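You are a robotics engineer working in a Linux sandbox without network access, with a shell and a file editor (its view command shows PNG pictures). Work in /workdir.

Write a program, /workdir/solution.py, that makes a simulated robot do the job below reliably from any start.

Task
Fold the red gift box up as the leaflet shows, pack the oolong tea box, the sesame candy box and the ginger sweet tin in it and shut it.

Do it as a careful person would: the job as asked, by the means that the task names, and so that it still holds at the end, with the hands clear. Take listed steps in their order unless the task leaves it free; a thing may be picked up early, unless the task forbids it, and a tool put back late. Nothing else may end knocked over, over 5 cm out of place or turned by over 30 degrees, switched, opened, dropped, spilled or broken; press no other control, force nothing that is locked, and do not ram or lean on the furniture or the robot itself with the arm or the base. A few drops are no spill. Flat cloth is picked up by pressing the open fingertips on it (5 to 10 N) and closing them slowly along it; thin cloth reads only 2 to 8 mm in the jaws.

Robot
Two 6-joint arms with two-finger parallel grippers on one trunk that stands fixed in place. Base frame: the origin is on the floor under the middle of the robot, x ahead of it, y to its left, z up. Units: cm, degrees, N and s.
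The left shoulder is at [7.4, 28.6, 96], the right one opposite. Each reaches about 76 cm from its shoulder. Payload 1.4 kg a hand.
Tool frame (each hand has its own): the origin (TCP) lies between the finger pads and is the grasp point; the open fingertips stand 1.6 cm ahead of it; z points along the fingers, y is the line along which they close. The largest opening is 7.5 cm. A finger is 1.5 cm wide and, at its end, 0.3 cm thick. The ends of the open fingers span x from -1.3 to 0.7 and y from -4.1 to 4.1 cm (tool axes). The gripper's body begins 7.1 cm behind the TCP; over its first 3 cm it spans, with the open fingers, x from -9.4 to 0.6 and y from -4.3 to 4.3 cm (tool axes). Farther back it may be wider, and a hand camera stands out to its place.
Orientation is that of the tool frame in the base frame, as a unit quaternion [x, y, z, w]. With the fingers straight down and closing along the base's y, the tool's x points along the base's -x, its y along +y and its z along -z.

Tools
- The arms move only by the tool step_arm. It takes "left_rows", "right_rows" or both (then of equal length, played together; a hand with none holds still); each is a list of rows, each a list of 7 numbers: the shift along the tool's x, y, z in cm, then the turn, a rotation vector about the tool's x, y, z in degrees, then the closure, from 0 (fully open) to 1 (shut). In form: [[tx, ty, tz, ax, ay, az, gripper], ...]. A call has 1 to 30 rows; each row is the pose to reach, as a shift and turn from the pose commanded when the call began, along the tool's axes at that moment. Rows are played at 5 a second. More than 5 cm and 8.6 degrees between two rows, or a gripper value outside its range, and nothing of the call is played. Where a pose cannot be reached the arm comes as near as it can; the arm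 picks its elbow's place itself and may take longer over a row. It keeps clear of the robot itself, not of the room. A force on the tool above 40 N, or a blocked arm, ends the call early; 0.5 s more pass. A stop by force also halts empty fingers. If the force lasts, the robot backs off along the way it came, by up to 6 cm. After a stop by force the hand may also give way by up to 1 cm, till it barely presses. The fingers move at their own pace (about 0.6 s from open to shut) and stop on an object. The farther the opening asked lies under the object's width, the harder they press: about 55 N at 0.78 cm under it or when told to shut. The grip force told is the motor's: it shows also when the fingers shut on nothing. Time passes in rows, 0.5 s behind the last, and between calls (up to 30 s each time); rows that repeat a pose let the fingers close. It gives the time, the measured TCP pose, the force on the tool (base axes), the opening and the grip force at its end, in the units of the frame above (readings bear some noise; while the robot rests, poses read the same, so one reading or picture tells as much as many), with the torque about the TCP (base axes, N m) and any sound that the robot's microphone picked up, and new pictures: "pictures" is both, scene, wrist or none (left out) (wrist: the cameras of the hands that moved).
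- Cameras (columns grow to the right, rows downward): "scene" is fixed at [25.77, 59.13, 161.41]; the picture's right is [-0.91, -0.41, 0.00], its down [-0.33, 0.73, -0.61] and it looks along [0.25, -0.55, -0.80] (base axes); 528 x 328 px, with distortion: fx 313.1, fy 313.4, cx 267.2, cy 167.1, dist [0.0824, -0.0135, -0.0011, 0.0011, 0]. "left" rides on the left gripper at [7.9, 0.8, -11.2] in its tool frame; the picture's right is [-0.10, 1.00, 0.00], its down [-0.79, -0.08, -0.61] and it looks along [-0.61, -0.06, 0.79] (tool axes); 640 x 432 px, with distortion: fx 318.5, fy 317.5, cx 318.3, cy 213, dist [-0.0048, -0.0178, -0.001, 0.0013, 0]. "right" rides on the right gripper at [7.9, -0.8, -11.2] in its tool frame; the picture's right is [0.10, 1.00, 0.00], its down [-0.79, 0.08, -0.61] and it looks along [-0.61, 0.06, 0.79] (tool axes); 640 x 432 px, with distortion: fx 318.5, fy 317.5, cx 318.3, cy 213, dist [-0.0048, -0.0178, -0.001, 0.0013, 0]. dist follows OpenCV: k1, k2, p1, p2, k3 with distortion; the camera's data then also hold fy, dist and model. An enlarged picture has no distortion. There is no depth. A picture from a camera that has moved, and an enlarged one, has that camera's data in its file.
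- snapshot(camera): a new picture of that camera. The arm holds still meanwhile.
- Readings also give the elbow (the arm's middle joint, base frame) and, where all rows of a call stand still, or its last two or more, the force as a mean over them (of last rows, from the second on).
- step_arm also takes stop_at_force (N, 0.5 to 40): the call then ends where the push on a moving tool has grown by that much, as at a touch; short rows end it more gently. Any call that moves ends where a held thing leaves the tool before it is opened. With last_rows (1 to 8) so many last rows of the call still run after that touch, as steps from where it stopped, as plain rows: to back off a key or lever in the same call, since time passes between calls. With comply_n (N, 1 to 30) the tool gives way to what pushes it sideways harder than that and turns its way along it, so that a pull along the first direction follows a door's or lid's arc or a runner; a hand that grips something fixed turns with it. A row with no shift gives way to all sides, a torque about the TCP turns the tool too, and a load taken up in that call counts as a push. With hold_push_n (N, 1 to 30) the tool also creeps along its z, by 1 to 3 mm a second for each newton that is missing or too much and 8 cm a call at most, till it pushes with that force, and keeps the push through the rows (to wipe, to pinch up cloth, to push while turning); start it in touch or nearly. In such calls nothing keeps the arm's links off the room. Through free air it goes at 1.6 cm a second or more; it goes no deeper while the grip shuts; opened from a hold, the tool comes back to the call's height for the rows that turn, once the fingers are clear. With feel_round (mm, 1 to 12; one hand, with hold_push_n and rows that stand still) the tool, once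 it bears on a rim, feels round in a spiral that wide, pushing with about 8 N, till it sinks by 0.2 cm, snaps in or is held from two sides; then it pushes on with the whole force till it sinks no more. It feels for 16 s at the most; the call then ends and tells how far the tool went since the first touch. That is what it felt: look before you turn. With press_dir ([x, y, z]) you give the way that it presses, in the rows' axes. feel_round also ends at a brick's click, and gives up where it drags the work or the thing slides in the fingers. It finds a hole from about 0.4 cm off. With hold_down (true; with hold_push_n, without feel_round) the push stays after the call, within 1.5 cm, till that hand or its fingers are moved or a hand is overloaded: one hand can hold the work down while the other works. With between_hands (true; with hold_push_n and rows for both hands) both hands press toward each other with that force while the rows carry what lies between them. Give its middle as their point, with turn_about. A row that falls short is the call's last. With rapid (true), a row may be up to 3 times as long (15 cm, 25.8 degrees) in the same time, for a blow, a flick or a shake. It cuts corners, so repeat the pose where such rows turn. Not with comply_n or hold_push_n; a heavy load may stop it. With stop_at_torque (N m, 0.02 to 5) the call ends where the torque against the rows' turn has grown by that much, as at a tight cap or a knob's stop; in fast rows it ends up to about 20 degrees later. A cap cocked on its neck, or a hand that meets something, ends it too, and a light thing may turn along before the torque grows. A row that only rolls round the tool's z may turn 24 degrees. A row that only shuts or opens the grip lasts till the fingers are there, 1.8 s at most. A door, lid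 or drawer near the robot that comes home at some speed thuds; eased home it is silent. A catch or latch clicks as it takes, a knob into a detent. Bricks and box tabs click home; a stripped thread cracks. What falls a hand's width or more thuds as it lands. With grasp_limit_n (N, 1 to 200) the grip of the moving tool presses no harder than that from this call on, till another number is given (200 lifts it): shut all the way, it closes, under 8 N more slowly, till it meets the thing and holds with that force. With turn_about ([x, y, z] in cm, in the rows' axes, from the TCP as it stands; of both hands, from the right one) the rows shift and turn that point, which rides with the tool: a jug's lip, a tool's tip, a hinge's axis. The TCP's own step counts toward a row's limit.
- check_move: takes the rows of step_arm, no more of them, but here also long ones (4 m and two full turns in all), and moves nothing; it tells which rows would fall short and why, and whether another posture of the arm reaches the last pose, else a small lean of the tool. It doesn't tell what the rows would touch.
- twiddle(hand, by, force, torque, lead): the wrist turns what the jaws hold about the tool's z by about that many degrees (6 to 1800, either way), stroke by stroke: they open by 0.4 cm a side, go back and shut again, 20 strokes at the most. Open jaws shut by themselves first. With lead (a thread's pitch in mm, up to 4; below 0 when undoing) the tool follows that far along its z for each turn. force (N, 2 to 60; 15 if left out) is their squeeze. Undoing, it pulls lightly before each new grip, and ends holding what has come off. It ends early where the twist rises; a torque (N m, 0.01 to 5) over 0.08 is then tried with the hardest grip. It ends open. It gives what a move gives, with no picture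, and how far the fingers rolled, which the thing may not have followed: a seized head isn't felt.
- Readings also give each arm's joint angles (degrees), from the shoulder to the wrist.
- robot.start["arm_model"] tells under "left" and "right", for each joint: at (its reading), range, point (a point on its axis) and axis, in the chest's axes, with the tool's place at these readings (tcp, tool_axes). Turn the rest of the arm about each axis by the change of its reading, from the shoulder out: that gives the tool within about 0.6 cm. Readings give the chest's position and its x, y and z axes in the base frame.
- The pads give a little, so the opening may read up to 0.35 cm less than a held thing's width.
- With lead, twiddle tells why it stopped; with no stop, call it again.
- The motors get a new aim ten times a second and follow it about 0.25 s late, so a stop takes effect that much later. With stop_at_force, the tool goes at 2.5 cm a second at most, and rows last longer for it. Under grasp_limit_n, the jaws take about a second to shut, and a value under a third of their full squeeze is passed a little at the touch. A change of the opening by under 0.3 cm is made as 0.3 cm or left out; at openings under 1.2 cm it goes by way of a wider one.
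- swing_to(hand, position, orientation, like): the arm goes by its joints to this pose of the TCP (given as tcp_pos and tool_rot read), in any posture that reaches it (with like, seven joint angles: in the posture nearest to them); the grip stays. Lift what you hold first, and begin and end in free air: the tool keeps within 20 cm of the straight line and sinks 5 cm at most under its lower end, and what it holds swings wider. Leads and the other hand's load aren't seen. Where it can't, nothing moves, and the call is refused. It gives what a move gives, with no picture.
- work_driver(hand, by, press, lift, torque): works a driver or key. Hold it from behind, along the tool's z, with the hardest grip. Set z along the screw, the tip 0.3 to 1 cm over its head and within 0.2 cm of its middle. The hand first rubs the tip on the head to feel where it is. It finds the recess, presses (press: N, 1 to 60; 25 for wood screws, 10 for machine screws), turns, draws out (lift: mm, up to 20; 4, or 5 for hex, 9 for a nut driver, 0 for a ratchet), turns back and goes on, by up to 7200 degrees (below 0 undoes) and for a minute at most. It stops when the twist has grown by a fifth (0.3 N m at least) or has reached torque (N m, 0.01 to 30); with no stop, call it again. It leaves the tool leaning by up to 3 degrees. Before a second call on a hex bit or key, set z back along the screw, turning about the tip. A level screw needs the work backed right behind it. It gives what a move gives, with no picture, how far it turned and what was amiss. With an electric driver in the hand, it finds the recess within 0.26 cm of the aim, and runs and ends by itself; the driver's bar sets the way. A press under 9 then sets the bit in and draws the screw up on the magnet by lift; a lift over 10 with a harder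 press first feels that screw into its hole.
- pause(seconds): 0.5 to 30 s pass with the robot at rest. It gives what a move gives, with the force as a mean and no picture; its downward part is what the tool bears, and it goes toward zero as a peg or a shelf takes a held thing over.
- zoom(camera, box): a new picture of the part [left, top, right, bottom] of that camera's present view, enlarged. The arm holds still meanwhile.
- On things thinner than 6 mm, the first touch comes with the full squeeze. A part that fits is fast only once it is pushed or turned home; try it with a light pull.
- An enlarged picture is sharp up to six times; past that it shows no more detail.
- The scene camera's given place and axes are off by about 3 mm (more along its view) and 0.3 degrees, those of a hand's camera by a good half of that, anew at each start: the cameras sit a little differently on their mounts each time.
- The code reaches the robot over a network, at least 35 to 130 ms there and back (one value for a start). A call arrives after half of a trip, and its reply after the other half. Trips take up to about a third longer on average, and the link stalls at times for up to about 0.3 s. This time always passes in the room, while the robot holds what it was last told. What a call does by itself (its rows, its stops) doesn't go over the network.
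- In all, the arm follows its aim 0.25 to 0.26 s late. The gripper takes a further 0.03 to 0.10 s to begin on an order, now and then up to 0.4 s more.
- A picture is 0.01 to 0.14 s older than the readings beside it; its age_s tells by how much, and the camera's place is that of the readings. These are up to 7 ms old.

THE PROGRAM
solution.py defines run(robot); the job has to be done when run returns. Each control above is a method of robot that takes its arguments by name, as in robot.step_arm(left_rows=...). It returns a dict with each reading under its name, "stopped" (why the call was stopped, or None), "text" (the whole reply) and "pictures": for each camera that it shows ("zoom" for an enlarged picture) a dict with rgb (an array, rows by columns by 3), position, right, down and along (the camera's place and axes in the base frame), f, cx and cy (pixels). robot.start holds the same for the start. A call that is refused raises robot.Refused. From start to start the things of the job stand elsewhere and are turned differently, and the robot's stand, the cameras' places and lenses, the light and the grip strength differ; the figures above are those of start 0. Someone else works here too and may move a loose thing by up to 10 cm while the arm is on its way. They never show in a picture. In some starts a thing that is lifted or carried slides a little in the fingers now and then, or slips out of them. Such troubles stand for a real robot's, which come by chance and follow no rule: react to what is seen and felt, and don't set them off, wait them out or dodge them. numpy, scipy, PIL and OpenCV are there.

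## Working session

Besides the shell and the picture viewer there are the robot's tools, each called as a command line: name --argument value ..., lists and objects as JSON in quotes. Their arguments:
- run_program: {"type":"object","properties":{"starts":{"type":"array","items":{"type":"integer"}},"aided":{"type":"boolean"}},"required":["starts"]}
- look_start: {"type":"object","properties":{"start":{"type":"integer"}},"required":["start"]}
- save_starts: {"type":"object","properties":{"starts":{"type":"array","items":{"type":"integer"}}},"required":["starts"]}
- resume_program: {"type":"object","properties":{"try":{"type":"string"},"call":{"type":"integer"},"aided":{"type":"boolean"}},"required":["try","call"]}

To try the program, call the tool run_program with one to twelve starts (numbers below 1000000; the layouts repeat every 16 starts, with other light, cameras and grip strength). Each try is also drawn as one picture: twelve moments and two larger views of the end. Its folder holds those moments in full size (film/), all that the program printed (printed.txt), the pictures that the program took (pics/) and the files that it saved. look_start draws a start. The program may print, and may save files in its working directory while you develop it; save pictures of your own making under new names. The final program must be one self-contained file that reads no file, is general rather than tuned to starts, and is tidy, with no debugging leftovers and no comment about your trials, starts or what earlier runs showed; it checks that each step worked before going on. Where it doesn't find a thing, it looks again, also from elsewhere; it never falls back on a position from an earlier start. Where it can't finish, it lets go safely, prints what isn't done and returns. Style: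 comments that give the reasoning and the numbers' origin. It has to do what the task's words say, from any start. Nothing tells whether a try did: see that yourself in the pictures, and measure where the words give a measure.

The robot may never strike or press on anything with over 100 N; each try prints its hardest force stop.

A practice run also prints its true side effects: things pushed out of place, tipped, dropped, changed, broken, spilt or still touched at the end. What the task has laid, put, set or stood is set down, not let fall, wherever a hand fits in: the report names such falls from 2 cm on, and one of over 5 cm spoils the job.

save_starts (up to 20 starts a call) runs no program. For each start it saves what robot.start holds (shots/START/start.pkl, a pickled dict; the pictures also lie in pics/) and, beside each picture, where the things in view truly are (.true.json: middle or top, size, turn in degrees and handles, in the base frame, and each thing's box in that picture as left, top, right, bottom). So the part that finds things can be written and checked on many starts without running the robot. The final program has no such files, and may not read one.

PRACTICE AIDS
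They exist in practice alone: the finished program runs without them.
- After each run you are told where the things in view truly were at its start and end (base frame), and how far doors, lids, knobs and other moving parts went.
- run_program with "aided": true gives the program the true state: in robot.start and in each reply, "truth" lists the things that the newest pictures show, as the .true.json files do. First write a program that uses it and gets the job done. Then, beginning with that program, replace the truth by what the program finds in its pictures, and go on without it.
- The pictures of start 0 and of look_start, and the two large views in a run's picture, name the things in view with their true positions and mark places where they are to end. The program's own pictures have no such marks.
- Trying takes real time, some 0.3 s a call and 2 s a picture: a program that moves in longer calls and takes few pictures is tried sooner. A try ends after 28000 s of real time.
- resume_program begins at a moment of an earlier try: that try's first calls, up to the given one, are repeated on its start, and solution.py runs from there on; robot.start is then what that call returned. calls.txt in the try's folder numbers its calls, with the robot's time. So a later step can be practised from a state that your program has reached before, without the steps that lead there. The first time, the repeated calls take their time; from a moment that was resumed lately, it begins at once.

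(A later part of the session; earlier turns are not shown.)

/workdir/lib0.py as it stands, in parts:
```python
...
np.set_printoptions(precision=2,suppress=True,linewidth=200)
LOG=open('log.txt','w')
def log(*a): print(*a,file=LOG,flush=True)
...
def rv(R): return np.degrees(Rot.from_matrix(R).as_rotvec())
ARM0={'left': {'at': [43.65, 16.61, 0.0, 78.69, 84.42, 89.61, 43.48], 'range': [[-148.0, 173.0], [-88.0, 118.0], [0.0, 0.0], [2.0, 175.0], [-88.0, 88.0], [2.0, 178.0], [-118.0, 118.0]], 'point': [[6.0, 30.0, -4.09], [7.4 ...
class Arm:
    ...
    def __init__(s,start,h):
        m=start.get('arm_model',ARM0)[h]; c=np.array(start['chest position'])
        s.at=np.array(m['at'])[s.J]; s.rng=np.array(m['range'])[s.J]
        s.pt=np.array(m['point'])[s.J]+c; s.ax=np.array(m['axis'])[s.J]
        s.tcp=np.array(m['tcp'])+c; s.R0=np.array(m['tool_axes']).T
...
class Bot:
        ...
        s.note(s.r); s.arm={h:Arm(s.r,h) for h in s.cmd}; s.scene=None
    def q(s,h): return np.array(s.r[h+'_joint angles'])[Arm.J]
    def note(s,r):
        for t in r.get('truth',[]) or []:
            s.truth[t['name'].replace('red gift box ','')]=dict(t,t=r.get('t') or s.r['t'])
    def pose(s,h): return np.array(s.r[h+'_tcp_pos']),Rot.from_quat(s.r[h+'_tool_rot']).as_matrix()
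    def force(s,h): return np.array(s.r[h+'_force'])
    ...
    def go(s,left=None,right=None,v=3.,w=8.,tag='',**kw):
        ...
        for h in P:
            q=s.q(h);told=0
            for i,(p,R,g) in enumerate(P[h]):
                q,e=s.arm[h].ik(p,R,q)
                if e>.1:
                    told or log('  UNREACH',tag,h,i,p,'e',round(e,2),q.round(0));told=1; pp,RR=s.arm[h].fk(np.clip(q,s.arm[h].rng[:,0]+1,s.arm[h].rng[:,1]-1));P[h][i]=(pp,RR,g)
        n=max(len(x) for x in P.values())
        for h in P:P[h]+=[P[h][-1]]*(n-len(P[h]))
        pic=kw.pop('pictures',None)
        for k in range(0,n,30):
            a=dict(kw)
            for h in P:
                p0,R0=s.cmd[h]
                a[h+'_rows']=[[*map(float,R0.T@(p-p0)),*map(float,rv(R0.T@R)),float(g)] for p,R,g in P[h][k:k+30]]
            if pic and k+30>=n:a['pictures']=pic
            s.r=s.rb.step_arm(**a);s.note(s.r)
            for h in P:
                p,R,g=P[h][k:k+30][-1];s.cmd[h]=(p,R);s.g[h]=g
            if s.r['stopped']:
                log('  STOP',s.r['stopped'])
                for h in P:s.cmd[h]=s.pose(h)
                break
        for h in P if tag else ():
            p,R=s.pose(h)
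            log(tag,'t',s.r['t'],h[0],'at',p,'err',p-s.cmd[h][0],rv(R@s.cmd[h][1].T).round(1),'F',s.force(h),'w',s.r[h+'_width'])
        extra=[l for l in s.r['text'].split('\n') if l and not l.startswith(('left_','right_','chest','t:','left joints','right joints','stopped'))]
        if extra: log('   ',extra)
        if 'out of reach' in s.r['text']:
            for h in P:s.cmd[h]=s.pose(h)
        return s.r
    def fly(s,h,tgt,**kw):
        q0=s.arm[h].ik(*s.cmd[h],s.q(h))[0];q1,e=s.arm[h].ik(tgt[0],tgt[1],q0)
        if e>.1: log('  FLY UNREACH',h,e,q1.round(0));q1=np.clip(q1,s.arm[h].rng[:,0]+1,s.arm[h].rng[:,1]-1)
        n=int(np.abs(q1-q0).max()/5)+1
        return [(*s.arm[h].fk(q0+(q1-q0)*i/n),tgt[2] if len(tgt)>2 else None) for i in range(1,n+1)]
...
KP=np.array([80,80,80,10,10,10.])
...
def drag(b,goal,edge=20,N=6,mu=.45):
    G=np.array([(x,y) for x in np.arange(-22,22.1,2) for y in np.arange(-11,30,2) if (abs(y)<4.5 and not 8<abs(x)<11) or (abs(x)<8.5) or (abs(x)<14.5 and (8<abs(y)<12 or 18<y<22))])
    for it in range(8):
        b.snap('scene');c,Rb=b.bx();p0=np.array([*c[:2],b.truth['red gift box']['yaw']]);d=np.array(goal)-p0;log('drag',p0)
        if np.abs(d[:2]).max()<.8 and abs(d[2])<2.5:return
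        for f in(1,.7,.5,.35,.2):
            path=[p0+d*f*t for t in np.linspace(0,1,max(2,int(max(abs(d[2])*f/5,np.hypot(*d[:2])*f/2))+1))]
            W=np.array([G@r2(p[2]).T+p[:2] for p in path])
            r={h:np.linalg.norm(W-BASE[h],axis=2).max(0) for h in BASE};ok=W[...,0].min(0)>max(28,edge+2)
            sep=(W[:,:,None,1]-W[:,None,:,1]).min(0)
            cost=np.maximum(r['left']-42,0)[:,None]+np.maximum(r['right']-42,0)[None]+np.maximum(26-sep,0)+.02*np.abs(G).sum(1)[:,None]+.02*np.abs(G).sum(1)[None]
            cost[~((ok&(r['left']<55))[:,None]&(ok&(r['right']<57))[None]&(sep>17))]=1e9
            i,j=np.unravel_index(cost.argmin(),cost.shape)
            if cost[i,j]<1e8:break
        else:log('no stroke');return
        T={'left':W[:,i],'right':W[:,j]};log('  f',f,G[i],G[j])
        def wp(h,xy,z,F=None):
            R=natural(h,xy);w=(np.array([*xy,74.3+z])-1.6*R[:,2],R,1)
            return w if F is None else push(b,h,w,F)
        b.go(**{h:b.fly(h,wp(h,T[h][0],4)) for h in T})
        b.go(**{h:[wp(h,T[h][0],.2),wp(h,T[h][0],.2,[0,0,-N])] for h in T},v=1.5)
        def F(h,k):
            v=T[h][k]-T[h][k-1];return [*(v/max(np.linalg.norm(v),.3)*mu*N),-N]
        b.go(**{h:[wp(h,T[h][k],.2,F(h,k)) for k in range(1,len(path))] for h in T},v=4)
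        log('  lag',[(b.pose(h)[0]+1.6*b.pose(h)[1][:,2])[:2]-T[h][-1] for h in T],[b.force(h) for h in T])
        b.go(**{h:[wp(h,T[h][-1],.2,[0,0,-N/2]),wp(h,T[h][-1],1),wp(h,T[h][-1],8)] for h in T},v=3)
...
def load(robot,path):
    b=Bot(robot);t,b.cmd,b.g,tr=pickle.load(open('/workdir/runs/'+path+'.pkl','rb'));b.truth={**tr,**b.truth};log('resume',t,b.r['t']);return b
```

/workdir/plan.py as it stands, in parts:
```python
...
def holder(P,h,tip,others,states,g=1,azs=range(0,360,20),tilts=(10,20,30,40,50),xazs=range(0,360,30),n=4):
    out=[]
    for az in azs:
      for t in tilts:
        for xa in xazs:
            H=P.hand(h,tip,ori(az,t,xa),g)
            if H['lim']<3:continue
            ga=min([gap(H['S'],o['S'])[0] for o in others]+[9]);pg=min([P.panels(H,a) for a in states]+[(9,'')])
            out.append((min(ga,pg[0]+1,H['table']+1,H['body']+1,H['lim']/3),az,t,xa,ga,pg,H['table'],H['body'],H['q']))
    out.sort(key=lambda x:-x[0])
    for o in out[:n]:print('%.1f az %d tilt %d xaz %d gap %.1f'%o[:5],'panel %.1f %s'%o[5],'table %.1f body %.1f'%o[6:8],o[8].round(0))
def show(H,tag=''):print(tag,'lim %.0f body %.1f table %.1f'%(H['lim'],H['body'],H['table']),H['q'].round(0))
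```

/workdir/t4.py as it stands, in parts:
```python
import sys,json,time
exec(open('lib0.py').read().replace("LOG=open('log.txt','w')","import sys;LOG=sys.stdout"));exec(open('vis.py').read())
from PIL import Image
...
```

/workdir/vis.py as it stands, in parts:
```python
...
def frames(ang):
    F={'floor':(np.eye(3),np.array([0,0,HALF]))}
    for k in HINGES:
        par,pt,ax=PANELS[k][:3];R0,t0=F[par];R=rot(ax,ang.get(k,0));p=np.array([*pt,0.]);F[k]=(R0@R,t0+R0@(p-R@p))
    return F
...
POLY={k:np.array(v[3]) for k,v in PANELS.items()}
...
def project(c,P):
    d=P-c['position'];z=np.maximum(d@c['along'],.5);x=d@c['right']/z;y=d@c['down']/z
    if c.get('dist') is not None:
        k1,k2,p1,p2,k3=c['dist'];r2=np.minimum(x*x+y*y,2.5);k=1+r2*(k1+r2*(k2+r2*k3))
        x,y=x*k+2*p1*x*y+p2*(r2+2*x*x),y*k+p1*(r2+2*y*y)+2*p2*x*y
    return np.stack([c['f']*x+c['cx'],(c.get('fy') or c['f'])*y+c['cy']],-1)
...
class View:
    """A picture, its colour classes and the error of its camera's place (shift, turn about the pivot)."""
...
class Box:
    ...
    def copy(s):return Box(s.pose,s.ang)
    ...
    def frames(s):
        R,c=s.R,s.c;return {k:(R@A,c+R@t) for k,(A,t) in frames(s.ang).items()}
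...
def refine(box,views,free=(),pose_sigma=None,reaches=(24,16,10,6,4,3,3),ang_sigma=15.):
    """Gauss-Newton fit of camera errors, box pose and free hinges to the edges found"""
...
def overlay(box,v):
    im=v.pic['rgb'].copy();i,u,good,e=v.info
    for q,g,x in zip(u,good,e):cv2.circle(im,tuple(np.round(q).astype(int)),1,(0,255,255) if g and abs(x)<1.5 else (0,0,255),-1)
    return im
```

```bash
cd /workdir; python3 - <<'E'
import re
s=open('lib0.py').read()
arm0=re.search(r"^ARM0=.*$",s,re.M).group(0)
open('arm0.py','w').write(arm0+'\n')
E
cat > core.py <<'E'
import numpy as np,pickle,cv2
from scipy.spatial.transform import Rotation as Rot
np.set_printoptions(precision=2,suppress=True,linewidth=200)
LOG=open('log.txt','w')
def log(*a): print(*a,file=LOG,flush=True)
def rot(axis,deg):
    x,y,z=np.asarray(axis,float)/np.linalg.norm(axis);t=np.radians(deg);K=np.array([[0,-z,y],[z,0,-x],[-y,x,0]])
    return np.eye(3)+np.sin(t)*K+(1-np.cos(t))*K@K
def rv(R): return np.degrees(Rot.from_matrix(R).as_rotvec())
def vr(v): return rot(v,np.linalg.norm(v)) if np.any(v) else np.eye(3)
def sin(a):return np.sin(np.radians(a))
def cos(a):return np.cos(np.radians(a))
def V(*a):return np.array(a,float)
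RX,RY,RZ=(lambda a:rot((1,0,0),a)),(lambda a:rot((0,1,0),a)),(lambda a:rot((0,0,1),a))
DOWN=np.diag([-1.,1,-1])
def ori(az,tilt,xaz):return rot((sin(az),-cos(az),0),tilt)@RZ(xaz-180)@DOWN
def fing(R,d,g=0):return V(0,-np.sign(R[:,1]@d)*(3.75*(1-g)+.05),1.6)
TIP=V(0,0,1.6);KP=V(80,80,80,10,10,10);SIDES={'left':1,'right':-1};OTHER={'left':'right','right':'left'}
class Arm:
    J=[0,1,3,4,5,6]
    def __init__(s,start,h):
        m=start.get('arm_model',ARM0)[h]; c=np.array(start['chest position']);s.side=SIDES[h]
        s.at=np.array(m['at'])[s.J]; s.rng=np.array(m['range'])[s.J]
        s.pt=np.array(m['point'])[s.J]+c; s.ax=np.array(m['axis'])[s.J]
        s.tcp=np.array(m['tcp'])+c; s.R0=Rot.from_matrix(np.array(m['tool_axes']).T).as_matrix()
    def fk(s,q,full=False):
        R=np.eye(3);t=np.zeros(3);P=[];A=[]
        for i in range(6):
            P.append(R@s.pt[i]+t);A.append(R@s.ax[i])
            Ri=rot(s.ax[i],q[i]-s.at[i]); t=t+R@(s.pt[i]-Ri@s.pt[i]); R=R@Ri
        p=R@s.tcp+t
        return (p,R@s.R0,np.array(P),np.array(A)) if full else (p,R@s.R0)
    def ik(s,p,R,q0,it=40):
        q=np.array(q0,float)
        for _ in range(it):
            pp,RR,P,A=s.fk(q,True)
            e=np.r_[p-pp,20*Rot.from_matrix(R@RR.T).as_rotvec()]
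            if np.abs(e).max()<1e-2:break
            Jm=np.r_[np.cross(A,pp-P).T,20*A.T]
            d=np.degrees(Jm.T@np.linalg.solve(Jm@Jm.T+1.0*np.eye(6),e))
            q=np.clip(q+d*min(1,25/np.abs(d).max()),s.rng[:,0],s.rng[:,1])
        return q,np.linalg.norm(e)
    def solve(s,p,R):
        w=p+R@[-4.4,0,-16.6];az=np.degrees(np.arctan2(w[1]-s.pt[0][1],w[0]-s.pt[0][0]))*s.ax[0][2];best=None
        for j7 in(0,80,-80):
            q,e=s.ik(p,R,[az,30,80,50,90,j7],25)
            if best is None or e<best[1]:best=(q,e)
            if e<.03:break
        return best
    def spheres(s,q,g):
        p,R,P,A=s.fk(q,True);w=3.75*(1-g);H=[]
        for k in(1,-1):
            H+=[(.1,k*(w+.2),1.2,.45),(-.2,k*(w+.4),0,.8),(0,k*(w+.7),-1.8,1),(-2,k*(w+.5),-1.8,1),(0,k*(w+1.1),-4,1.2),(-2.5,k*(w+1),-4,1.2),(-5.3,k*(w+1),-4.2,1.2),(-8.2,k*(w+1),-4.9,1.1),(-8.2,k*(w+1),-7,1.1),(0,k*(w+1),-6,1.1)]
        H+=[(x,y,-6.8,1.5) for x in(-8,-4.2,-.3) for y in(-2.8,0,2.8)]+[(-4.4,0,z,3) for z in(-10,-13,-16,-18.5)]
        H=np.array(H+[(8,.8*s.side,-12.3,1.8),(5,.5*s.side,-12.5,.7),(3,.3*s.side,-12.5,.7),(1,0,-12.5,.7)]);C=[np.c_[H[:,:3]@R.T+p,H[:,3]]]
        j6=p+R@[-4.4,0,-16.6];o=A[4]*np.sign((P[4]-j6)@A[4])
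        C.append([[*(j6+o*k),3.1] for k in(5.5,7.8)])
        C.append([[*(P[3]+A[3]*k),3.2] for k in(-1.5,1.5)])
        up=np.cross(A[3],P[3]-P[2]);up*=np.sign(up[2])/np.linalg.norm(up)
        C.append([[*(P[2]+(P[3]-P[2])*t+up*4*(1-t)),3.3] for t in np.linspace(0,.85,7)])
        C.append([[*(P[1]+(P[2]-P[1])*t),3.5] for t in np.linspace(.3,1,6)])
        return np.vstack(C)
def gap(S,T):return (np.linalg.norm(S[:,None,:3]-T[None,:,:3],axis=2)-S[:,None,3]-T[None,:,3]).min()
def bodygap(S):
    S=S[:-6]
    return min((np.sqrt(np.maximum(S[:,0]-a,0)**2+np.maximum(z0-S[:,2],S[:,2]-z1)**2+np.maximum(np.abs(S[:,1])-w,0)**2)-S[:,3]).min() for a,z0,z1,w in((20.14,88.73,86.76,45.49),(24.64,85.34,82.81,48.4)))
class Goal:
    """where the TCP truly is to be, the closure, and the force with which the fingertip is to press"""
    def __init__(s,p,R,g=None,F=None,raw=False):s.p,s.R,s.g,s.F,s.raw=np.array(p,float),R,g,F,raw
class Bot:
    def __init__(s,robot):
        s.rb=robot; s.r=robot.start; s.cmd={};s.g={};s.truth={};s.err={h:np.zeros(6) for h in SIDES};s.box=Box([0,0,0]);s.dry=type(robot).__name__=='Fake'
        for h in SIDES:s.cmd[h]=s.read(h); s.g[h]=float(np.clip(1-s.r[h+'_width']/7.5,0,1))
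        s.note(s.r); s.arm={h:Arm(s.r,h) for h in SIDES}; s.scene=s.r['pictures'].get('scene');s.db=[]
    def q(s,h): return np.array(s.r[h+'_joint angles'])[Arm.J]
    def note(s,r):
        for t in r.get('truth',[]) or []:s.truth[t['name'].replace('red gift box ','')]=dict(t,t=s.r['t'])
    def sync(s):
        b=s.truth['red gift box'];s.box=Box([*b['centre'][:2],b['yaw']],{k:s.truth[k]['now'] for k in HINGES if k in s.truth});return s.box
    def read(s,h): return np.array(s.r[h+'_tcp_pos']),Rot.from_quat(s.r[h+'_tool_rot']).as_matrix()
    def pose(s,h):
        p,R=s.read(h);return p+s.err[h][:3],vr(s.err[h][3:])@R
    def tip(s,h,off=TIP):
        p,R=s.pose(h);return s.box.R.T@(p+R@off-s.box.c)
    def force(s,h): return s.box.R.T@s.r[h+'_force']
    def at(s,tip,R,g=None,off=TIP,F=None):
        B=s.box.R;return Goal(s.box.c+B@(np.array(tip,float)-R@off),B@R,g,None if F is None else B@np.array(F,float))
    def aim(s,h,w):
        if w.raw:return w.p,w.R
        p,R=w.p-s.err[h][:3],vr(-s.err[h][3:])@w.R
        if w.F is None or s.dry:return p,R
        a=s.arm[h];q=a.ik(p,R,s.q(h))[0];p1,R1,P,A=a.fk(q,True)
        p2,R2=a.fk(q+np.degrees(np.cross(A,p1+R1@TIP-P)@w.F/100/KP))
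        return p+p2-p1,R2@R1.T@R
    def rows(s,h,goals,v,w):
        p,R=s.cmd[h];g=s.g[h];out=[]
        for goal in goals:
            p1,R1=s.aim(h,goal);g=g if goal.g is None else goal.g
            d=rv(R.T@R1);n=max(1,int(np.ceil(max(np.linalg.norm(p1-p)/v,np.linalg.norm(d)/w))))
            out+=[(p+(p1-p)*i/n,R@vr(d*i/n),g) for i in range(1,n+1)];p,R=p1,R1
        return out
    def go(s,left=None,right=None,v=3.,w=8.,tag='',**kw):
        P={h:s.rows(h,x,v,w) for h,x in(('left',left),('right',right)) if x is not None}
        for h in P:
            q=s.q(h);told=0;a=s.arm[h]
            for i,(p,R,g) in enumerate(P[h]):
                q,e=a.ik(p,R,q)
                if e>.1:
                    told or log('  UNREACH',tag,h,i,p,'e',round(e,2),q.round(0));told=1;P[h][i]=(*a.fk(np.clip(q,a.rng[:,0]+1,a.rng[:,1]-1)),g)
        n=max(len(x) for x in P.values())
        for h in P:P[h]+=[P[h][-1]]*(n-len(P[h]))
        pic=kw.pop('pictures',None)
        for k in range(0,n,30):
            a=dict(kw)
            for h in P:
                p0,R0=s.cmd[h]
                a[h+'_rows']=[[*map(float,R0.T@(p-p0)),*map(float,rv(R0.T@R)),float(g)] for p,R,g in P[h][k:k+30]]
            if pic and k+30>=n:a['pictures']=pic
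            s.r=s.rb.step_arm(**a);s.note(s.r)
            for h in P:
                p,R,g=P[h][k:k+30][-1];s.cmd[h]=(p,R);s.g[h]=g
            if s.r['stopped']:
                log('  STOP',tag,s.r['stopped'])
                for h in P:s.cmd[h]=s.read(h)
                break
        for h in P if tag else ():log(tag,'t',s.r['t'],h[0],'tip',s.tip(h),'F',s.force(h).round(0),'w',s.r[h+'_width'])
        extra=[l[:200] for l in s.r['text'].split('\n') if l and not l.startswith(('left_','right_','chest','t:','left joints','right joints','stopped'))]
        if extra: log('   ',s.r['t'],extra)
        if 'out of reach' in s.r['text']:
            for h in P:s.cmd[h]=s.read(h)
        return s.r
    def do(s,h,*goals,**kw):return s.go(**{h:list(goals)},**kw)
    def path(s,h,goal):
        a=s.arm[h];q0=a.ik(*s.cmd[h],s.q(h))[0];q1,e=a.solve(*s.aim(h,goal))
        if e>.1: log('  FLY UNREACH',h,e,q1.round(0));q1=np.clip(q1,a.rng[:,0]+1,a.rng[:,1]-1)
        n=int(np.abs(q1-q0).max()/5)+1
        return [Goal(*a.fk(q0+(q1-q0)*i/n),goal.g,raw=True) for i in range(1,n+1)]
    def fly(s,**goals):return s.go(**{h:s.path(h,w) for h,w in goals.items()})
    def park(s,*hands,z=96):s.fly(**{h:Goal([32,38 if h=='left' else -30,z],DOWN) for h in hands})
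    def wait(s,t):
        while t>0:s.r=s.rb.pause(seconds=min(t,30));t-=30
    def snap(s,cam):
        r=s.rb.snapshot(camera=cam);s.note(r);return r['pictures'][cam]
    def look(s,h,pic=None,show=None,tag=''):
        pic=pic or s.snap(h);box=s.sync()
        if s.dry:return
        v=View(pic,s.read(h)[0],s.err[h],(.7,2.5));refine(box,[v],reaches=(36,24,16,10,6,4,3,3))
        p,R,P,A=s.arm[h].fk(s.q(h),True);J=np.r_[np.cross(A,p-P).T*np.pi/180,A.T]
        log('  reg',tag,h[0],v.hits,'/',len(v.info[0]),v.err,'sd',v.sd[:3],'dq',np.linalg.solve(J,v.err).round(1))
        s.db.append(dict(pic=pic,h=h,r={k:x for k,x in s.r.items() if k not in('pictures','truth')},truth=dict(s.truth),tag=tag))
        if v.hits>30:s.err[h]=v.err
        if show:cv2.imwrite(show+'.png',overlay(box,v)[...,::-1])
    def zoom(s,P,half):
        c=s.scene=s.scene or s.snap('scene');P=s.box.c+s.box.R@np.array(P,float);u,v=project(c,P);k=c['f']*half/((P-c['position'])@c['along'])
        r=s.rb.zoom(camera='scene',box=[max(0,int(u-k*1.6)),max(0,int(v-k)),min(528,int(u+k*1.6)),min(328,int(v+k))]);s.note(r)
        return r['pictures']['zoom']
    def A(s,*k):return [round(s.truth[x]['now']) for x in k]
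    def ang(s,tag=''):
        b=s.truth['red gift box'];t=s.r['t']
        log('   BOX',tag,t,b['centre'],b['yaw'],b.get('tilt'),' '.join('%s%s=%.0f'%('' if x['t']>=t-.6 else '~',k.replace('left ','L').replace('right ','R').replace(' wall','').replace(' ',''),x['now']) for k,x in s.truth.items() if 'now' in x and abs(x['now'])>1.5))
    def save(s,name):
        pickle.dump((s.r['t'],s.cmd,s.g,s.truth,s.err),open(name+'.pkl','wb'));log('SAVED',name,'t',s.r['t'])
    def dump(s):pickle.dump(s.db,open('db.pkl','wb'))
def load(robot,path):
    b=Bot(robot);t,b.cmd,b.g,tr,b.err=pickle.load(open('/workdir/runs/'+path+'.pkl','rb'));b.truth={**tr,**b.truth};b.sync();log('resume',t,b.r['t']);return b
BASE={'left':V(6,30),'right':V(6,-30)}
def natural(h,xy):
    d=xy-BASE[h];az=np.degrees(np.arctan2(d[1],d[0]));return ori(az,np.clip((np.linalg.norm(d)-36)*1.4,0,35),az+180)
def drag(b,goal,edge=20,N=6,mu=.45,G=None):
    if G is None:G=np.array([(x,y) for x in np.arange(-22,22.1,2) for y in np.arange(-11,30,2) if (abs(y)<4.5 and not 8<abs(x)<11) or (abs(x)<8.5) or (abs(x)<14.5 and (8<abs(y)<12 or 18<y<22))])
    if b.dry:b.rb.place(goal);b.snap('scene');b.sync();return
    for it in range(8):
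        b.snap('scene');p0=b.sync().pose.copy();d=np.array(goal)-p0;log('drag',p0)
        if np.abs(d[:2]).max()<1 and abs(d[2])<3:return
        for f in(1,.7,.5,.35,.2):
            path=[p0+d*f*t for t in np.linspace(0,1,max(2,int(max(abs(d[2])*f/5,np.hypot(*d[:2])*f/2))+1))]
            W=np.array([G@RZ(p[2])[:2,:2].T+p[:2] for p in path])
            r={h:np.linalg.norm(W-BASE[h],axis=2).max(0) for h in BASE};ok=W[...,0].min(0)>max(28,edge+2)
            sep=(W[:,:,None,1]-W[:,None,:,1]).min(0)
            cost=np.maximum(r['left']-42,0)[:,None]+np.maximum(r['right']-42,0)[None]+np.maximum(26-sep,0)+.02*np.abs(G).sum(1)[:,None]+.02*np.abs(G).sum(1)[None]
            cost[~((ok&(r['left']<55))[:,None]&(ok&(r['right']<57))[None]&(sep>17))]=1e9
            i,j=np.unravel_index(cost.argmin(),cost.shape)
            if cost[i,j]<1e8:break
        else:log('no stroke');return
        T={'left':W[:,i],'right':W[:,j]}
        def wp(h,xy,z,F=None):
            R=natural(h,xy);return Goal(V(*xy,74.3+z)-R@TIP,R,1,F)
        b.fly(**{h:wp(h,T[h][0],4) for h in T})
        b.go(**{h:[wp(h,T[h][0],.2),wp(h,T[h][0],.2,V(0,0,-N))] for h in T},v=1.5)
        def F(h,k):
            v=T[h][k]-T[h][k-1];return V(*(v/max(np.linalg.norm(v),.3)*mu*N),-N)
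        b.go(**{h:[wp(h,T[h][k],.2,F(h,k)) for k in range(1,len(path))] for h in T},v=4)
        b.go(**{h:[wp(h,T[h][-1],.2,V(0,0,-N/2)),wp(h,T[h][-1],1),wp(h,T[h][-1],8)] for h in T},v=3)
E
cat > mk.sh <<'E'
#!/bin/bash
cat arm0.py core.py vis.py "$@" > solution.py
python3 -m py_compile solution.py
E
cat > pl.py <<'E'
"""planning helpers on top of core/vis"""
import sys,os
for f in('arm0','core','vis'):exec(open('/workdir/%s.py'%f).read().replace("LOG=open('log.txt','w')","LOG=sys.stdout"))
st=pickle.load(open('/workdir/shots/4/start.pkl','rb'));ARM={h:Arm(st,h) for h in SIDES}
def panel_gap(box,S,skip=()):
    best=(9,'')
    for k,(R,t) in box.frames().items():
        if k in skip or (abs(R[2,2])>.995 and t[2]<74.5):continue
        P=POLY[k];L=(S[:,:3]-t)@R;E=np.roll(P,-1,0)-P;D=L[:,None,:2]-P
        u=np.clip((D*E).sum(2)/(E*E).sum(1),0,1);d=np.linalg.norm(D-u[...,None]*E,axis=2).min(1)
        inside=(E[:,0]*D[...,1]-E[:,1]*D[...,0]>=0).all(1);d=np.hypot(np.where(inside,0,d),L[:,2])-.15-S[:,3]
        if d.min()<best[0]:best=(round(d.min(),1),'%s/%d'%(k,d.argmin()))
    return best
def hand(box,h,tip,R,g,off=TIP):
    Rw=box.R@R;p=box.c+box.R@np.array(tip,float)-Rw@off;a=ARM[h];q,e=a.solve(p,Rw)
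    m=np.minimum(q-a.rng[:,0],a.rng[:,1]-q);S=a.spheres(q,g)
    return dict(q=q,lim=m.min() if e<.05 else -e,S=S,body=bodygap(S),table=np.delete(S[:,2]-S[:,3],[0,1,2,3,10,11,12,13]).min()-74)
def show(H,tag='',box=None,skip=(),other=None):print(tag,'lim %.0f body %.1f table %.1f'%(H['lim'],H['body'],H['table']),H['q'].round(0),'%.1f %s'%panel_gap(box,H['S'],skip) if box else '','arms %.1f'%gap(H['S'],other['S']) if other else '')
def holder(boxes,h,tip,others,g=1,azs=range(0,360,20),tilts=(10,20,30,40,50),xazs=range(0,360,30),n=3,skip=()):
    out=[]
    for az in azs:
      for t in tilts:
        for xa in xazs:
            H=hand(boxes[0],h,tip,ori(az,t,xa),g)
            if H['lim']<3:continue
            ga=min([gap(H['S'],o['S']) for o in others]+[9]);pg=min(panel_gap(b,H['S'],skip) for b in boxes)
            out.append((min(ga-1,pg[0]+1,H['table']+1,H['body']+1,H['lim']/3),az,t,xa,ga,pg,H['table'],H['body'],H['q']))
    out.sort(key=lambda x:-x[0])
    for o in out[:n]:print('%.1f ori(%d,%d,%d) gap %.1f'%o[:5],'panel %.1f %s'%o[5],'table %.1f body %.1f'%o[6:8],o[8].round(0))
E
cat > fake.py <<'E'
"""kinematics-only dry run of solution.py: python3 fake.py START"""
import json,runpy
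from pl import *
class Refused(Exception):pass
class Fake:
    Refused=Refused
    def __init__(s,n):
        s.start=pickle.load(open(f'/workdir/shots/{n}/start.pkl','rb'));T=s.T={}
        for c in('scene','left','right'):
            for t in json.load(open(f'/workdir/shots/{n}/pics/000_{c}.true.json'))['things']:T[t['name']]=t
        for k in HINGES:T.setdefault('red gift box '+k,{'name':'red gift box '+k,'now':0})
        s.start['truth']=list(T.values());s.r=dict(s.start);s.cmd={};s.q={};s.g={};s.n=0;s.told=set()
        if os.environ.get('FROM'):
            t,cmd,g,tr,err=pickle.load(open('/workdir/runs/'+os.environ['FROM']+'.pkl','rb'));s.T={v['name']:v for v in tr.values()};s.start['truth']=list(s.T.values())
            for h in ARM:s.start.update({h+'_tcp_pos':list(cmd[h][0]),h+'_tool_rot':list(Rot.from_matrix(cmd[h][1]).as_quat()),h+'_joint angles':list(np.insert(ARM[h].solve(*cmd[h])[0],2,0))})
            s.r=dict(s.start);s.start=dict(s.start);del s.start['arm_model']
        for h in ARM:s.cmd[h]=(np.array(s.r[h+'_tcp_pos']),Rot.from_quat(s.r[h+'_tool_rot']).as_matrix());s.q[h]=np.array(s.r[h+'_joint angles'])[Arm.J];s.g[h]=0
    def place(s,p):s.T['red gift box'].update(centre=[p[0],p[1],74.1],yaw=p[2])
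    def step_arm(s,left_rows=None,right_rows=None,**kw):
        rows={h:x for h,x in(('left',left_rows),('right',right_rows)) if x};c0=dict(s.cmd);w=[99,99];s.n+=1
        for i in range(len(list(rows.values())[0])):
            for h in rows:
                r=np.array(rows[h][i]);p,R=c0[h];new=(p+R@r[:3],R@vr(r[3:6]))
                if np.linalg.norm(new[0]-s.cmd[h][0])>5 or np.linalg.norm(rv(new[1].T@s.cmd[h][1]))>8.6:print('ROW TOO LONG',s.n)
                s.cmd[h]=new;s.g[h]=r[6];s.q[h]=ARM[h].ik(*new,s.q[h])[0]
            S={h:ARM[h].spheres(s.q[h],s.g[h]) for h in ARM}
            w=[min(w[0],gap(S['left'],S['right'])),min([w[1]]+[bodygap(S[h]) for h in rows])]
        if w[0]<1 or w[1]<.5:
            f=sys._getframe(1)
            while f.f_code.co_name in('go','do','fly','park'):f=f.f_back
            if f.f_lineno not in s.told:print('call',s.n,list(rows),'arms %.1f body %.1f'%tuple(w),open('/workdir/solution.py').readlines()[f.f_lineno-1].strip()[:70]);s.told.add(f.f_lineno)
        s.r=dict(s.r,t=s.r['t']+1,text='',stopped=None)
        for h in ARM:s.r.update({h+'_tcp_pos':list(s.cmd[h][0]),h+'_tool_rot':list(Rot.from_matrix(s.cmd[h][1]).as_quat()),h+'_joint angles':list(np.insert(s.q[h],2,0)),h+'_width':7.5*(1-s.g[h])})
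        return s.r
    def pause(s,seconds):return s.r
    def snapshot(s,camera):return {'pictures':s.start['pictures'],'truth':s.start['truth']}
    def zoom(s,camera,box):return {'pictures':{'zoom':s.start['pictures'][camera]},'truth':s.start['truth']}
os.makedirs('/tmp/fk',exist_ok=True);os.chdir('/tmp/fk')
runpy.run_path('/workdir/solution.py')['run'](Fake(int(sys.argv[1])))
print(''.join(l[:130].rstrip()+'\n' for l in open('log.txt') if 'UNREACH' in l)[:700],'dry run ok')
E
cat > f1.py <<'E'
def front_lift(b,X=-6):
    RH=ori(280,40,180);HP=[X,3.5,.3];A=lambda:b.A('front wall')[0];h='right'
    b.fly(left=b.at([X,5,5],RH,1),right=b.at([X,-12,5],ori(90,6,180),0));b.look('left');b.look('right')
    b.do('left',b.at(HP,RH,1));b.do('left',b.at(HP,RH,1,F=[0,-3,-22]),v=1)
    L=lambda y,z,F=None,g=0:b.at([X,y,z],RL,g,fing(RL,[0,1,0],g),F)
    tip=lambda:b.tip(h,fing(RL,[0,1,0],b.g[h]))
    for t,N,D in((6,12,6),(15,12,6),(28,10,4),(28,9,4)):
        RL=ori(90,t,180)
        b.do(h,L(-15,2),L(-14.2,.1),L(-14.2,.1,[0,0,-3]),v=1);b.look(h);z0=tip()[2]
        b.do(h,L(-13.2,z0,[0,5,-3]),L(-13.2,z0,[0,N+2,-D]),v=.6);b.look(h);y0=tip()[1];log('t',t,A(),z0,tip())
        def arc(a):
            t=min(5,a/3);n=N*min(1,(70-a)/40)
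            return L(y0+6.8-6.8*cos(a),z0+6.8*sin(a),[0,n*cos(a)+t*sin(a),-n*sin(a)+t*cos(a)])
        out=[]
        for a in [0,3,6,9,12,15,18,21,24,27,30,35,42,49,56]:
            b.do(h,arc(a),v=.3,pictures='wrist' if a%6==0 else None);a%6 or out.append(A())
            if tip()[2]>3.8 or tip()[1]>y0+3:break
        log(out)
        if tip()[2]>3.7 and tip()[1]<y0+3.5:break
        b.do(h,L(-15,tip()[2]),L(-16,3),v=1,pictures='wrist');b.ang()
    b.do(h,L(-10,3.5,[0,4,1]),L(-8.5,4,[0,5,1]),v=1,pictures='wrist');log(A(),tip())
    b.do(h,L(-13,2),L(-21,2),L(-17,2,g=1),L(-17,1,g=1),v=1);b.look(h);log(A(),tip())
def front_fold(b,plan,X=-6):
    h='right';A=lambda:b.A('front wall')[0];RL=ori(90,28,180);HP=[X,5.8,.3];RH=ori(275,50,180)
    b.do('left',b.at([X,3.5,.4],ori(280,40,180),1),b.at([X,5.8,2],RH,1),v=1.5);b.look('left');b.do('left',b.at(HP,RH,1),b.at(HP,RH,1,F=[0,-2,-16]),v=1.5)
    def W(a,F=0,r=5):return b.at([X,-6.4-r*cos(a)-.45*sin(a),.15+r*sin(a)-.45*cos(a)],RL,1,F=[0,F*sin(a),F*cos(a)])
    for a,hold in plan:
        a0=A();rr=lambda x:4.3 if x<120 else 5
        b.do(h,W(a0-15,0,4.5),*[W(x,7,rr(x)) for x in np.arange(a0+10,a,8)],W(a,7,rr(a)),v=1,pictures='wrist');a1=A()
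        b.wait(hold);b.look(h);a3=A()
        b.do(h,*[W(x) for x in np.arange(a-10,a*.5-10,-10)],v=1.5,pictures='wrist');log(a,hold,'held',a1,a3,'free',A(),b.r['t'])
E
cat > e10.py <<'E'
def run(robot):
    b=Bot(robot);drag(b,(47,14,0));front_lift(b);b.save('lifted')
    front_fold(b,((100,0),(100,30),(100,60),(100,120),(100,240),(100,480)))
    b.do('right',b.at([-6,-16,12],ori(90,28,180),1));b.do('left',b.at([-6,5.8,.4],ori(275,50,180),1),b.at([-6,10,12],ori(275,50,180),1));b.park('left','right');b.snap('scene');b.ang();b.save('front');b.dump()
E
./mk.sh f1.py e10.py; python3 fake.py 15
```

```text
  UNREACH  right 3 [41.    8.36 79.74] e 0.13 [43. 81. 14. 80. 86. 43.]
 dry run ok
```

```bash
cd /workdir; sed -i 's/(47,14,0)/(47,11,0)/' e10.py; ./mk.sh f1.py e10.py; python3 fake.py 15
```

```text
 dry run ok
```

run_program --starts '[15]' --aided true

```text
start 15: the program ran to its end; ended at 1082 s after 126 calls; force stops 0; side effects: none; picture: runs/031_start15/film.png
truly, at the start (base frame, cm): red gift box middle [48.7, 10.7, 74.1], turned 4.0 degrees; oolong tea box middle [50.7, -26.3, 75.5], turned 30.0 degrees; red gift box inside top [48.7, 11.1, 74.3], turned 4.0 degrees; sesame candy box middle [46.9, -19.7, 75.3], turned 30.0 degrees; ginger sweet tin middle [43.0, -12.9, 75.3], turned 30.0 degrees; red gift box left wall top middle [31.3, 9.5, 74.1], turned to 0.0 degrees (shut 90.0, open 0.0); red gift box left outer wall middle [35.0, 9.7, 74.1], turned to 0.0 degrees (shut 90.0, open 0.0); red gift box left inner wall middle [27.6, 9.2, 74.1], turned to 0.0 degrees (shut 90.0, open 0.0); red gift box left back ear middle [35.2, 19.4, 74.1], turned to 0.0 degrees (shut 90.0, open 0.0); red gift box left front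 ear middle [36.6, 0.1, 74.1], turned to -0.0 degrees (shut 90.0, open 0.0); red gift box left lid wing middle [35.6, 29.3, 74.1], turned to 0.0 degrees (shut 90.0, open 0.0); red gift box back wall middle [48.0, 20.5, 74.1], turned to -0.0 degrees (shut 90.0, open 0.0); red gift box front wall middle [49.4, 1.0, 74.1], turned to 0.0 degrees (shut 90.0, open 0.0); red gift box lid middle [47.3, 30.1, 74.1], turned to 0.0 degrees (shut 90.0, open 0.0); red gift box right outer wall middle [62.4, 11.7, 74.1], turned to 0.0 degrees (shut 90.0, open 0.0); red gift box right back ear middle [60.9, 21.3, 74.1], turned to 0.0 degrees (shut 90.0, open 0.0)
truly, at the end (base frame, cm): red gift box middle [47.7, 11.3, 74.1], turned 3.0 degrees; oolong tea box middle [50.7, -26.3, 75.5], turned 30.0 degrees; red gift box inside top [47.7, 11.7, 74.3], turned 3.0 degrees; sesame candy box middle [46.9, -19.7, 75.3], turned 30.0 degrees; ginger sweet tin middle [43.0, -12.9, 75.3], turned 30.0 degrees; red gift box left lid wing middle [34.9, 30.2, 74.2], turned to 0.0 degrees (shut 90.0, open 0.0); red gift box tuck flap middle [46.1, 40.0, 74.1], turned to 0.0 degrees (shut 90.0, open 0.0); red gift box lid middle [46.6, 30.7, 74.2], turned to -0.0 degrees (shut 90.0, open 0.0); gift tray middle [46.9, -19.7, 74.7], turned 30.0 degrees; red gift box left back ear middle [34.3, 20.3, 74.2], turned to 0.1 degrees (shut 90.0, open 0.0); red gift box back wall middle [47.2, 21.1, 74.2], turned to 0.0 degrees (shut 90.0, open 0.0); red gift box right lid wing middle [58.4, 31.4, 74.1], turned to -0.0 degrees (shut 90.0, open 0.0); red gift box left outer wall middle [33.9, 10.6, 74.2], turned to 0.2 degrees (shut 90.0, open 0.0); red gift box left wall top middle [30.2, 10.4, 74.2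], turned to -0.0 degrees (shut 90.0, open 0.0); red gift box left inner wall middle [26.5, 10.2, 74.2], turned to -0.0 degrees (shut 90.0, open 0.0); red gift box left front ear middle [35.2, 3.1, 77.2], turned to 0.0 degrees (shut 90.0, open 0.0)
truly, parts that move: red gift box left wall top turns from 90 (shut) to 0 (open) degrees: 0 at the start, 0 to 0 on the way, -0 at the end; red gift box left outer wall turns from 90 (shut) to 0 (open) degrees: 0 at the start, 0 to 2.1 on the way, 0.2 at the end; red gift box left inner wall turns from 90 (shut) to 0 (open) degrees: 0 at the start, 0 to 0 on the way, -0 at the end; red gift box left back ear turns from 90 (shut) to 0 (open) degrees: 0 at the start, 0 to 0.1 on the way, 0.1 at the end; red gift box left front ear turns from 90 (shut) to 0 (open) degrees: -0 at the start, -0 to -0 on the way, 0 at the end; red gift box left lid wing turns from 90 (shut) to 0 (open) degrees: 0 at the start, 0 to 0 on the way, 0 at the end; red gift box back wall turns from 90 (shut) to 0 (open) degrees: -0 at the start, -0 to 10.9 on the way, 0 at the end; red gift box front wall turns from 90 (shut) to 0 (open) degrees: 0 at the start, 0 to 119.6 on the way, 70.4 at the end
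```

```bash
cd /workdir; cut -c1-170 runs/031_start15/log.txt
```

```text
drag [48.7 10.7  4. ]
drag [47.7 11.   3. ]
drag [47.5 11.   2. ]
  reg  l 122 / 212 [-0.05 -0.16 -0.1   1.02 -2.11  0.6 ] sd [0.06 0.05 0.07] dq [ 0.6 -1.7  2.8 -3.9  1.4  1.2]
  reg  r 118 / 213 [-0.1  -0.12  0.13  1.68  0.52 -0.27] sd [0.08 0.03 0.17] dq [-0.6 -1.1  1.9 -1.3 -1.7 -0.3]
  reg  r 92 / 208 [-0.   -0.36  0.15  1.77  0.68 -0.65] sd [0.08 0.03 0.14] dq [-1.  -1.4  2.5 -1.6 -1.8 -0.3]
  reg  r 85 / 212 [ 0.05 -0.89  0.08  1.02  1.02 -0.62] sd [0.08 0.04 0.14] dq [-1.3 -1.4  2.8 -1.2 -1.5 -0.6]
t 6 0 0.1953076323632814 [ -6.05 -13.08   0.19]
[0, 1, 8, 12, 15, 24, 11]
   BOX  45.2 [47.5, 11.1, 74.1] 2.0 0 front=11
  reg  r 62 / 211 [-0.09 -0.34  0.31  1.44  0.1  -0.74] sd [0.09 0.05 0.26] dq [-0.7 -1.7  2.8 -1.9 -1.2  0.2]
  reg  r 47 / 217 [-0.   -0.82  0.16  0.89  0.3  -0.82] sd [0.09 0.04 0.29] dq [-1.1 -1.7  3.3 -1.8 -0.9 -0.1]
t 15 11 0.27731454674973577 [ -5.97 -12.64   0.21]
[13, 19, 31, 42]
   BOX  63.5 [47.5, 11.2, 74.1] 2.0 0 front=34
  reg  r 68 / 267 [-0.19 -0.35  0.36  2.1   0.61 -1.12] sd [0.1  0.17 0.25] dq [-1.  -1.5  2.9 -2.1 -2.   0.7]
  reg  r 108 / 308 [-0.15 -0.62  0.41  1.46  0.67 -0.52] sd [0.08 0.07 0.12] dq [-1.  -1.5  2.6 -1.4 -1.6  0.1]
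t 28 40 0.15375079842631578 [-6.08 -9.08  0.92]
[55, 56, 58, 58, 57, 57, 56]
61 [-6.25 -8.04  3.6 ]
  reg  r 103 / 182 [-0.03 -0.49  0.62  2.06  0.51 -0.24] sd [0.11 0.34 0.26] dq [-1.3 -1.   1.1 -0.1 -2.2 -0.7]
34 [ -5.89 -16.96   1.41]
SAVED lifted t 92.7
  reg  l 70 / 192 [-0.19 -0.14 -0.23  1.45 -2.03  0.65] sd [0.15 0.09 0.24] dq [ 0.5 -2.   3.6 -4.9  1.5  1.6]
  reg  r 120 / 322 [ 0.11 -1.05 -0.25  3.83  0.82 -0.02] sd [0.2  0.09 0.11] dq [-2.2 -1.7  5.3 -4.6 -4.1 -1.2]
100 0 held 104 104 free 58 103.7
  reg  r 125 / 321 [ 0.01 -0.78  0.19  1.82  0.77 -0.03] sd [0.1  0.06 0.11] dq [-1.3 -1.5  3.1 -1.8 -2.2 -0.7]
100 30 held 116 117 free 69 139.5
  reg  r 123 / 308 [ 0.01 -0.74  0.31  1.44  0.7   0.02] sd [0.1  0.06 0.11] dq [-1.1 -1.2  2.3 -1.  -1.9 -0.6]
100 60 held 118 119 free 70 205.4
  reg  r 121 / 306 [-0.04 -0.66  0.3   1.47  0.69 -0.06] sd [0.1  0.07 0.11] dq [-1.  -1.3  2.4 -1.2 -1.8 -0.4]
100 120 held 118 120 free 70 332.5
  reg  r 118 / 307 [-0.06 -0.64  0.3   1.47  0.71 -0.14] sd [0.1  0.07 0.11] dq [-1.  -1.3  2.5 -1.3 -1.8 -0.3]
100 240 held 117 119 free 70 581.7
  reg  r 124 / 307 [-0.01 -0.64  0.31  1.5   0.71 -0.26] sd [0.1  0.06 0.11] dq [-1.1 -1.3  2.4 -1.3 -1.8 -0.2]
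100 480 held 116 119 free 70 1075.4
   BOX  1082.3 [47.7, 11.3, 74.1] 3.0 0 ~front=70
SAVED front t 1082.3
```

```bash
cd /workdir
python3 - <<'E'
s=open('core.py').read()
s=s.replace("s.err={h:np.zeros(6) for h in SIDES}","s.dq={h:np.zeros(6) for h in SIDES}")
s=s.replace("""        p,R=s.read(h);return p+s.err[h][:3],vr(s.err[h][3:])@R
""","""        p,R=s.read(h);e=s.jac(h)@s.dq[h];return p+e[:3],vr(e[3:])@R
    def jac(s,h):
        p,R,P,A=s.arm[h].fk(s.q(h),True);return np.r_[np.cross(A,p-P).T*np.pi/180,A.T]
""")
s=s.replace("""        p,R=w.p-s.err[h][:3],vr(-s.err[h][3:])@w.R
        if w.F is None or s.dry:return p,R
        a=s.arm[h];q=a.ik(p,R,s.q(h))[0];p1,R1,P,A=a.fk(q,True)
        p2,R2=a.fk(q+np.degrees(np.cross(A,p1+R1@TIP-P)@w.F/100/KP))
        return p+p2-p1,R2@R1.T@R
""","""        if s.dry:return w.p,w.R
        a=s.arm[h];q,e=a.ik(w.p,w.R,s.q(h),12)
        if e>.1:q=a.solve(w.p,w.R)[0]
        p1,R1,P,A=a.fk(q,True);q=q-s.dq[h]
        if w.F is not None:q=q+np.degrees(np.cross(A,p1+R1@TIP-P)@w.F/100/KP)
        p2,R2=a.fk(q)
        return w.p+p2-p1,R2@R1.T@w.R
""")
s=s.replace("""        v=View(pic,s.read(h)[0],s.err[h],(.7,2.5));refine(box,[v],reaches=(36,24,16,10,6,4,3,3))
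        p,R,P,A=s.arm[h].fk(s.q(h),True);J=np.r_[np.cross(A,p-P).T*np.pi/180,A.T]
        log('  reg',tag,h[0],v.hits,'/',len(v.info[0]),v.err,'sd',v.sd[:3],'dq',np.linalg.solve(J,v.err).round(1))
""","""        J=s.jac(h);v=View(pic,s.read(h)[0],J@s.dq[h],(.5,1.5));refine(box,[v],reaches=(36,24,16,10,6,4,3,3))
        if tag or v.hits<50:log('  reg',tag,h[0],v.hits,'/',len(v.info[0]),(v.err-v.err0).round(1),'sd',v.sd[:3])
""")
s=s.replace("if v.hits>30:s.err[h]=v.err","if v.hits>30:s.dq[h]=s.dq[h]+J.T@np.linalg.solve(J@J.T+np.diag([.003]*3+[.03]*3),v.err-v.err0)")
s=s.replace("s.truth,s.err)","s.truth,s.dq)").replace("tr,b.err=","tr,b.dq=")
open('core.py','w').write(s)
E
cat > f2.py <<'E'
def lid_edge(a,s=0,bend=1.):
    """point on the tuck flap s cm from its edge, with the give of the two outer creases"""
    k=bend*min(1,a/16);R,t=frames({'back wall':a,'lid':13*k,'tuck flap':4*k})['tuck flap'];return R@[0,32-s,-.15]+t,a+17*k
def back_goal(b,a,N=0,T=0,X=-5,bend=1.,dz=0):
    t=np.interp(a,[0,3,15,45,70,90,133],[10,10,35,30,15,5,15]);lean=np.interp(a,[0,6,40,90,133],[0,0,20,30,15]);s=np.interp(a,[0,4,15,45],[0,0,2,3.5])
    R=RY(-lean)@ori(270,t,180);e,c=lid_edge(a,0,bend);off=fing(R,[0,-1,0])
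    if c+t<90:off=off-V(0,0,s)
    else:e=lid_edge(a,s,bend)[0]
    return b.at(e+[X,0,dz],R,0,off,[0,-N*cos(c)-T*sin(c),-N*sin(c)+T*cos(c)])
def back_lift(b,X=-5):
    h='left';RH=ori(60,30,240);HP=[X,2.5,.3];RL=ori(270,10,180);off=fing(RL,[0,-1,0]);L=lambda y,z,F=None:b.at([X,y,z],RL,0,off,F)
    b.fly(left=L(30,10),right=b.at([X,0,12],RH,1));b.look('left',tag='l');b.look('right',tag='r')
    b.do('right',b.at([X,2.5,2],RH,1),b.at(HP,RH,1),v=2);b.do('right',b.at(HP,RH,1,F=[0,2,-18]),v=1,tag='hold')
    b.do(h,L(33.2,2),L(33,.1),L(33,.1,[0,0,-3]),v=1.5);b.look(h,tag='land');z0=b.tip(h,off)[2]
    b.do(h,L(32,z0,[0,-4,-3]),L(32,z0,[0,-7,-3]),v=.6);b.look(h,tag='push');log(b.tip(h,off),b.force(h))
    for A in((0,.5,1,2,3),(5,7,9),(12,15,20),(26,32,38,45),(52,60,68,76)):
        b.do(h,*[back_goal(b,a,np.interp(a,[0,5,20,40],[6,6,3,0]),2*min(1,a/5)) for a in A],v=.4 if A[0]<10 else 1.5,pictures='both');log(A[-1],b.A('back wall','lid','tuck flap'),b.tip(h,off),b.force(h).round(0))
def back_fold(b):
    h='left';RH=ori(60,30,240);X=-5
    b.do(h,*[back_goal(b,a,bend=k) for a,k in((68,.8),(58,.5),(48,.2),(40,0))],v=1.5,pictures='both');b.ang('relaxed')
    b.do('right',b.at([X,2.5,.5],RH,1),b.at([X,-2,11],RH,1),v=2);RH=ori(70,30,270);HP=[-19,1,.3]
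    b.do('right',b.at([-19,-3,11],RH,1),b.at([-19,1,2],RH,1),v=2);b.look('right',tag='side');b.do('right',b.at(HP,RH,1),b.at(HP,RH,1,F=[0,0,-20]),v=1,tag='hold')
    for A in((50,60,70),(80,90,100),(108,116,122),(126,130)):
        b.do(h,*[back_goal(b,a,0,2) for a in A],v=1.5,pictures='both');b.ang(A[-1])
    b.zoom([0,0,8],24);b.wait(35);b.snap('scene');b.ang('held')
    b.do(h,*[back_goal(b,a,bend=k) for a,k in((122,.9),(112,.7),(100,.5),(90,.2),(80,0),(72,0))],v=1.5,pictures='both');b.ang('free')
    w=back_goal(b,72,bend=0);b.do(h,Goal(w.p-6*w.R[:,2],w.R),v=1.5);b.do('right',b.at(HP,RH,1),b.at([-19,-3,12],RH,1),v=2);b.park('right');b.snap('scene');b.ang('end')
E
cat > e11.py <<'E'
def run(robot):
    b=Bot(robot);drag(b,(47,12,0));front_lift(b)
    front_fold(b,((120,35),))
    b.do('right',b.at([-6,-16,12],ori(90,28,180),1));b.do('left',b.at([-6,5.8,.4],ori(275,50,180),1),b.at([-6,12,10],ori(275,50,180),1));b.snap('right');b.ang();b.save('front')
    back_lift(b);b.save('lifted');back_fold(b);b.save('back');b.dump()
E
./mk.sh f1.py f2.py e11.py; python3 fake.py 15
```

```text
call 35 ['left'] arms -0.4 body 16.5 b.do(h,*[back_goal(b,a,np.interp(a,[0,5,20,40],[6,6,3,0]),2*min(1,a/5)
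call 36 ['left'] arms -0.4 body 13.6 b.do(h,*[back_goal(b,a,bend=k) for a,k in((68,.8),(58,.5),(48,.2),(40,
call 38 ['right'] arms 14.8 body 0.4 b.do('right',b.at([-19,-3,11],RH,1),b.at([-19,1,2],RH,1),v=2);b.look('
call 46 ['right'] arms 9.0 body 0.3 w=back_goal(b,72,bend=0);b.do(h,Goal(w.p-6*w.R[:,2],w.R),v=1.5);b.do('
 dry run ok
```

```bash
cd /workdir; sed -i 's/(52,60,68,76)/(52,58,64)/; s/((68,.8),(58,.5),(48,.2),(40,0))/((56,.8),(48,.5),(40,.2),(33,0))/; s/ori(60,30,240)/ori(65,34,240)/g; s/((50,60,70),(80/((42,52,62,70),(80/' f2.py; sed -i 's/(47,12,0)/(48,12,0)/' e11.py; ./mk.sh f1.py f2.py e11.py; python3 fake.py 15
```

```text
call 38 ['right'] arms 17.9 body 0.4 b.do('right',b.at([-19,-3,11],RH,1),b.at([-19,1,2],RH,1),v=2);b.look('
call 46 ['right'] arms 8.9 body 0.3 w=back_goal(b,72,bend=0);b.do(h,Goal(w.p-6*w.R[:,2],w.R),v=1.5);b.do('
  UNREACH  right 4 [42.    7.11 79.99] e 0.1 [41. 81. 14. 81. 85. 41.]
 dry run ok
```

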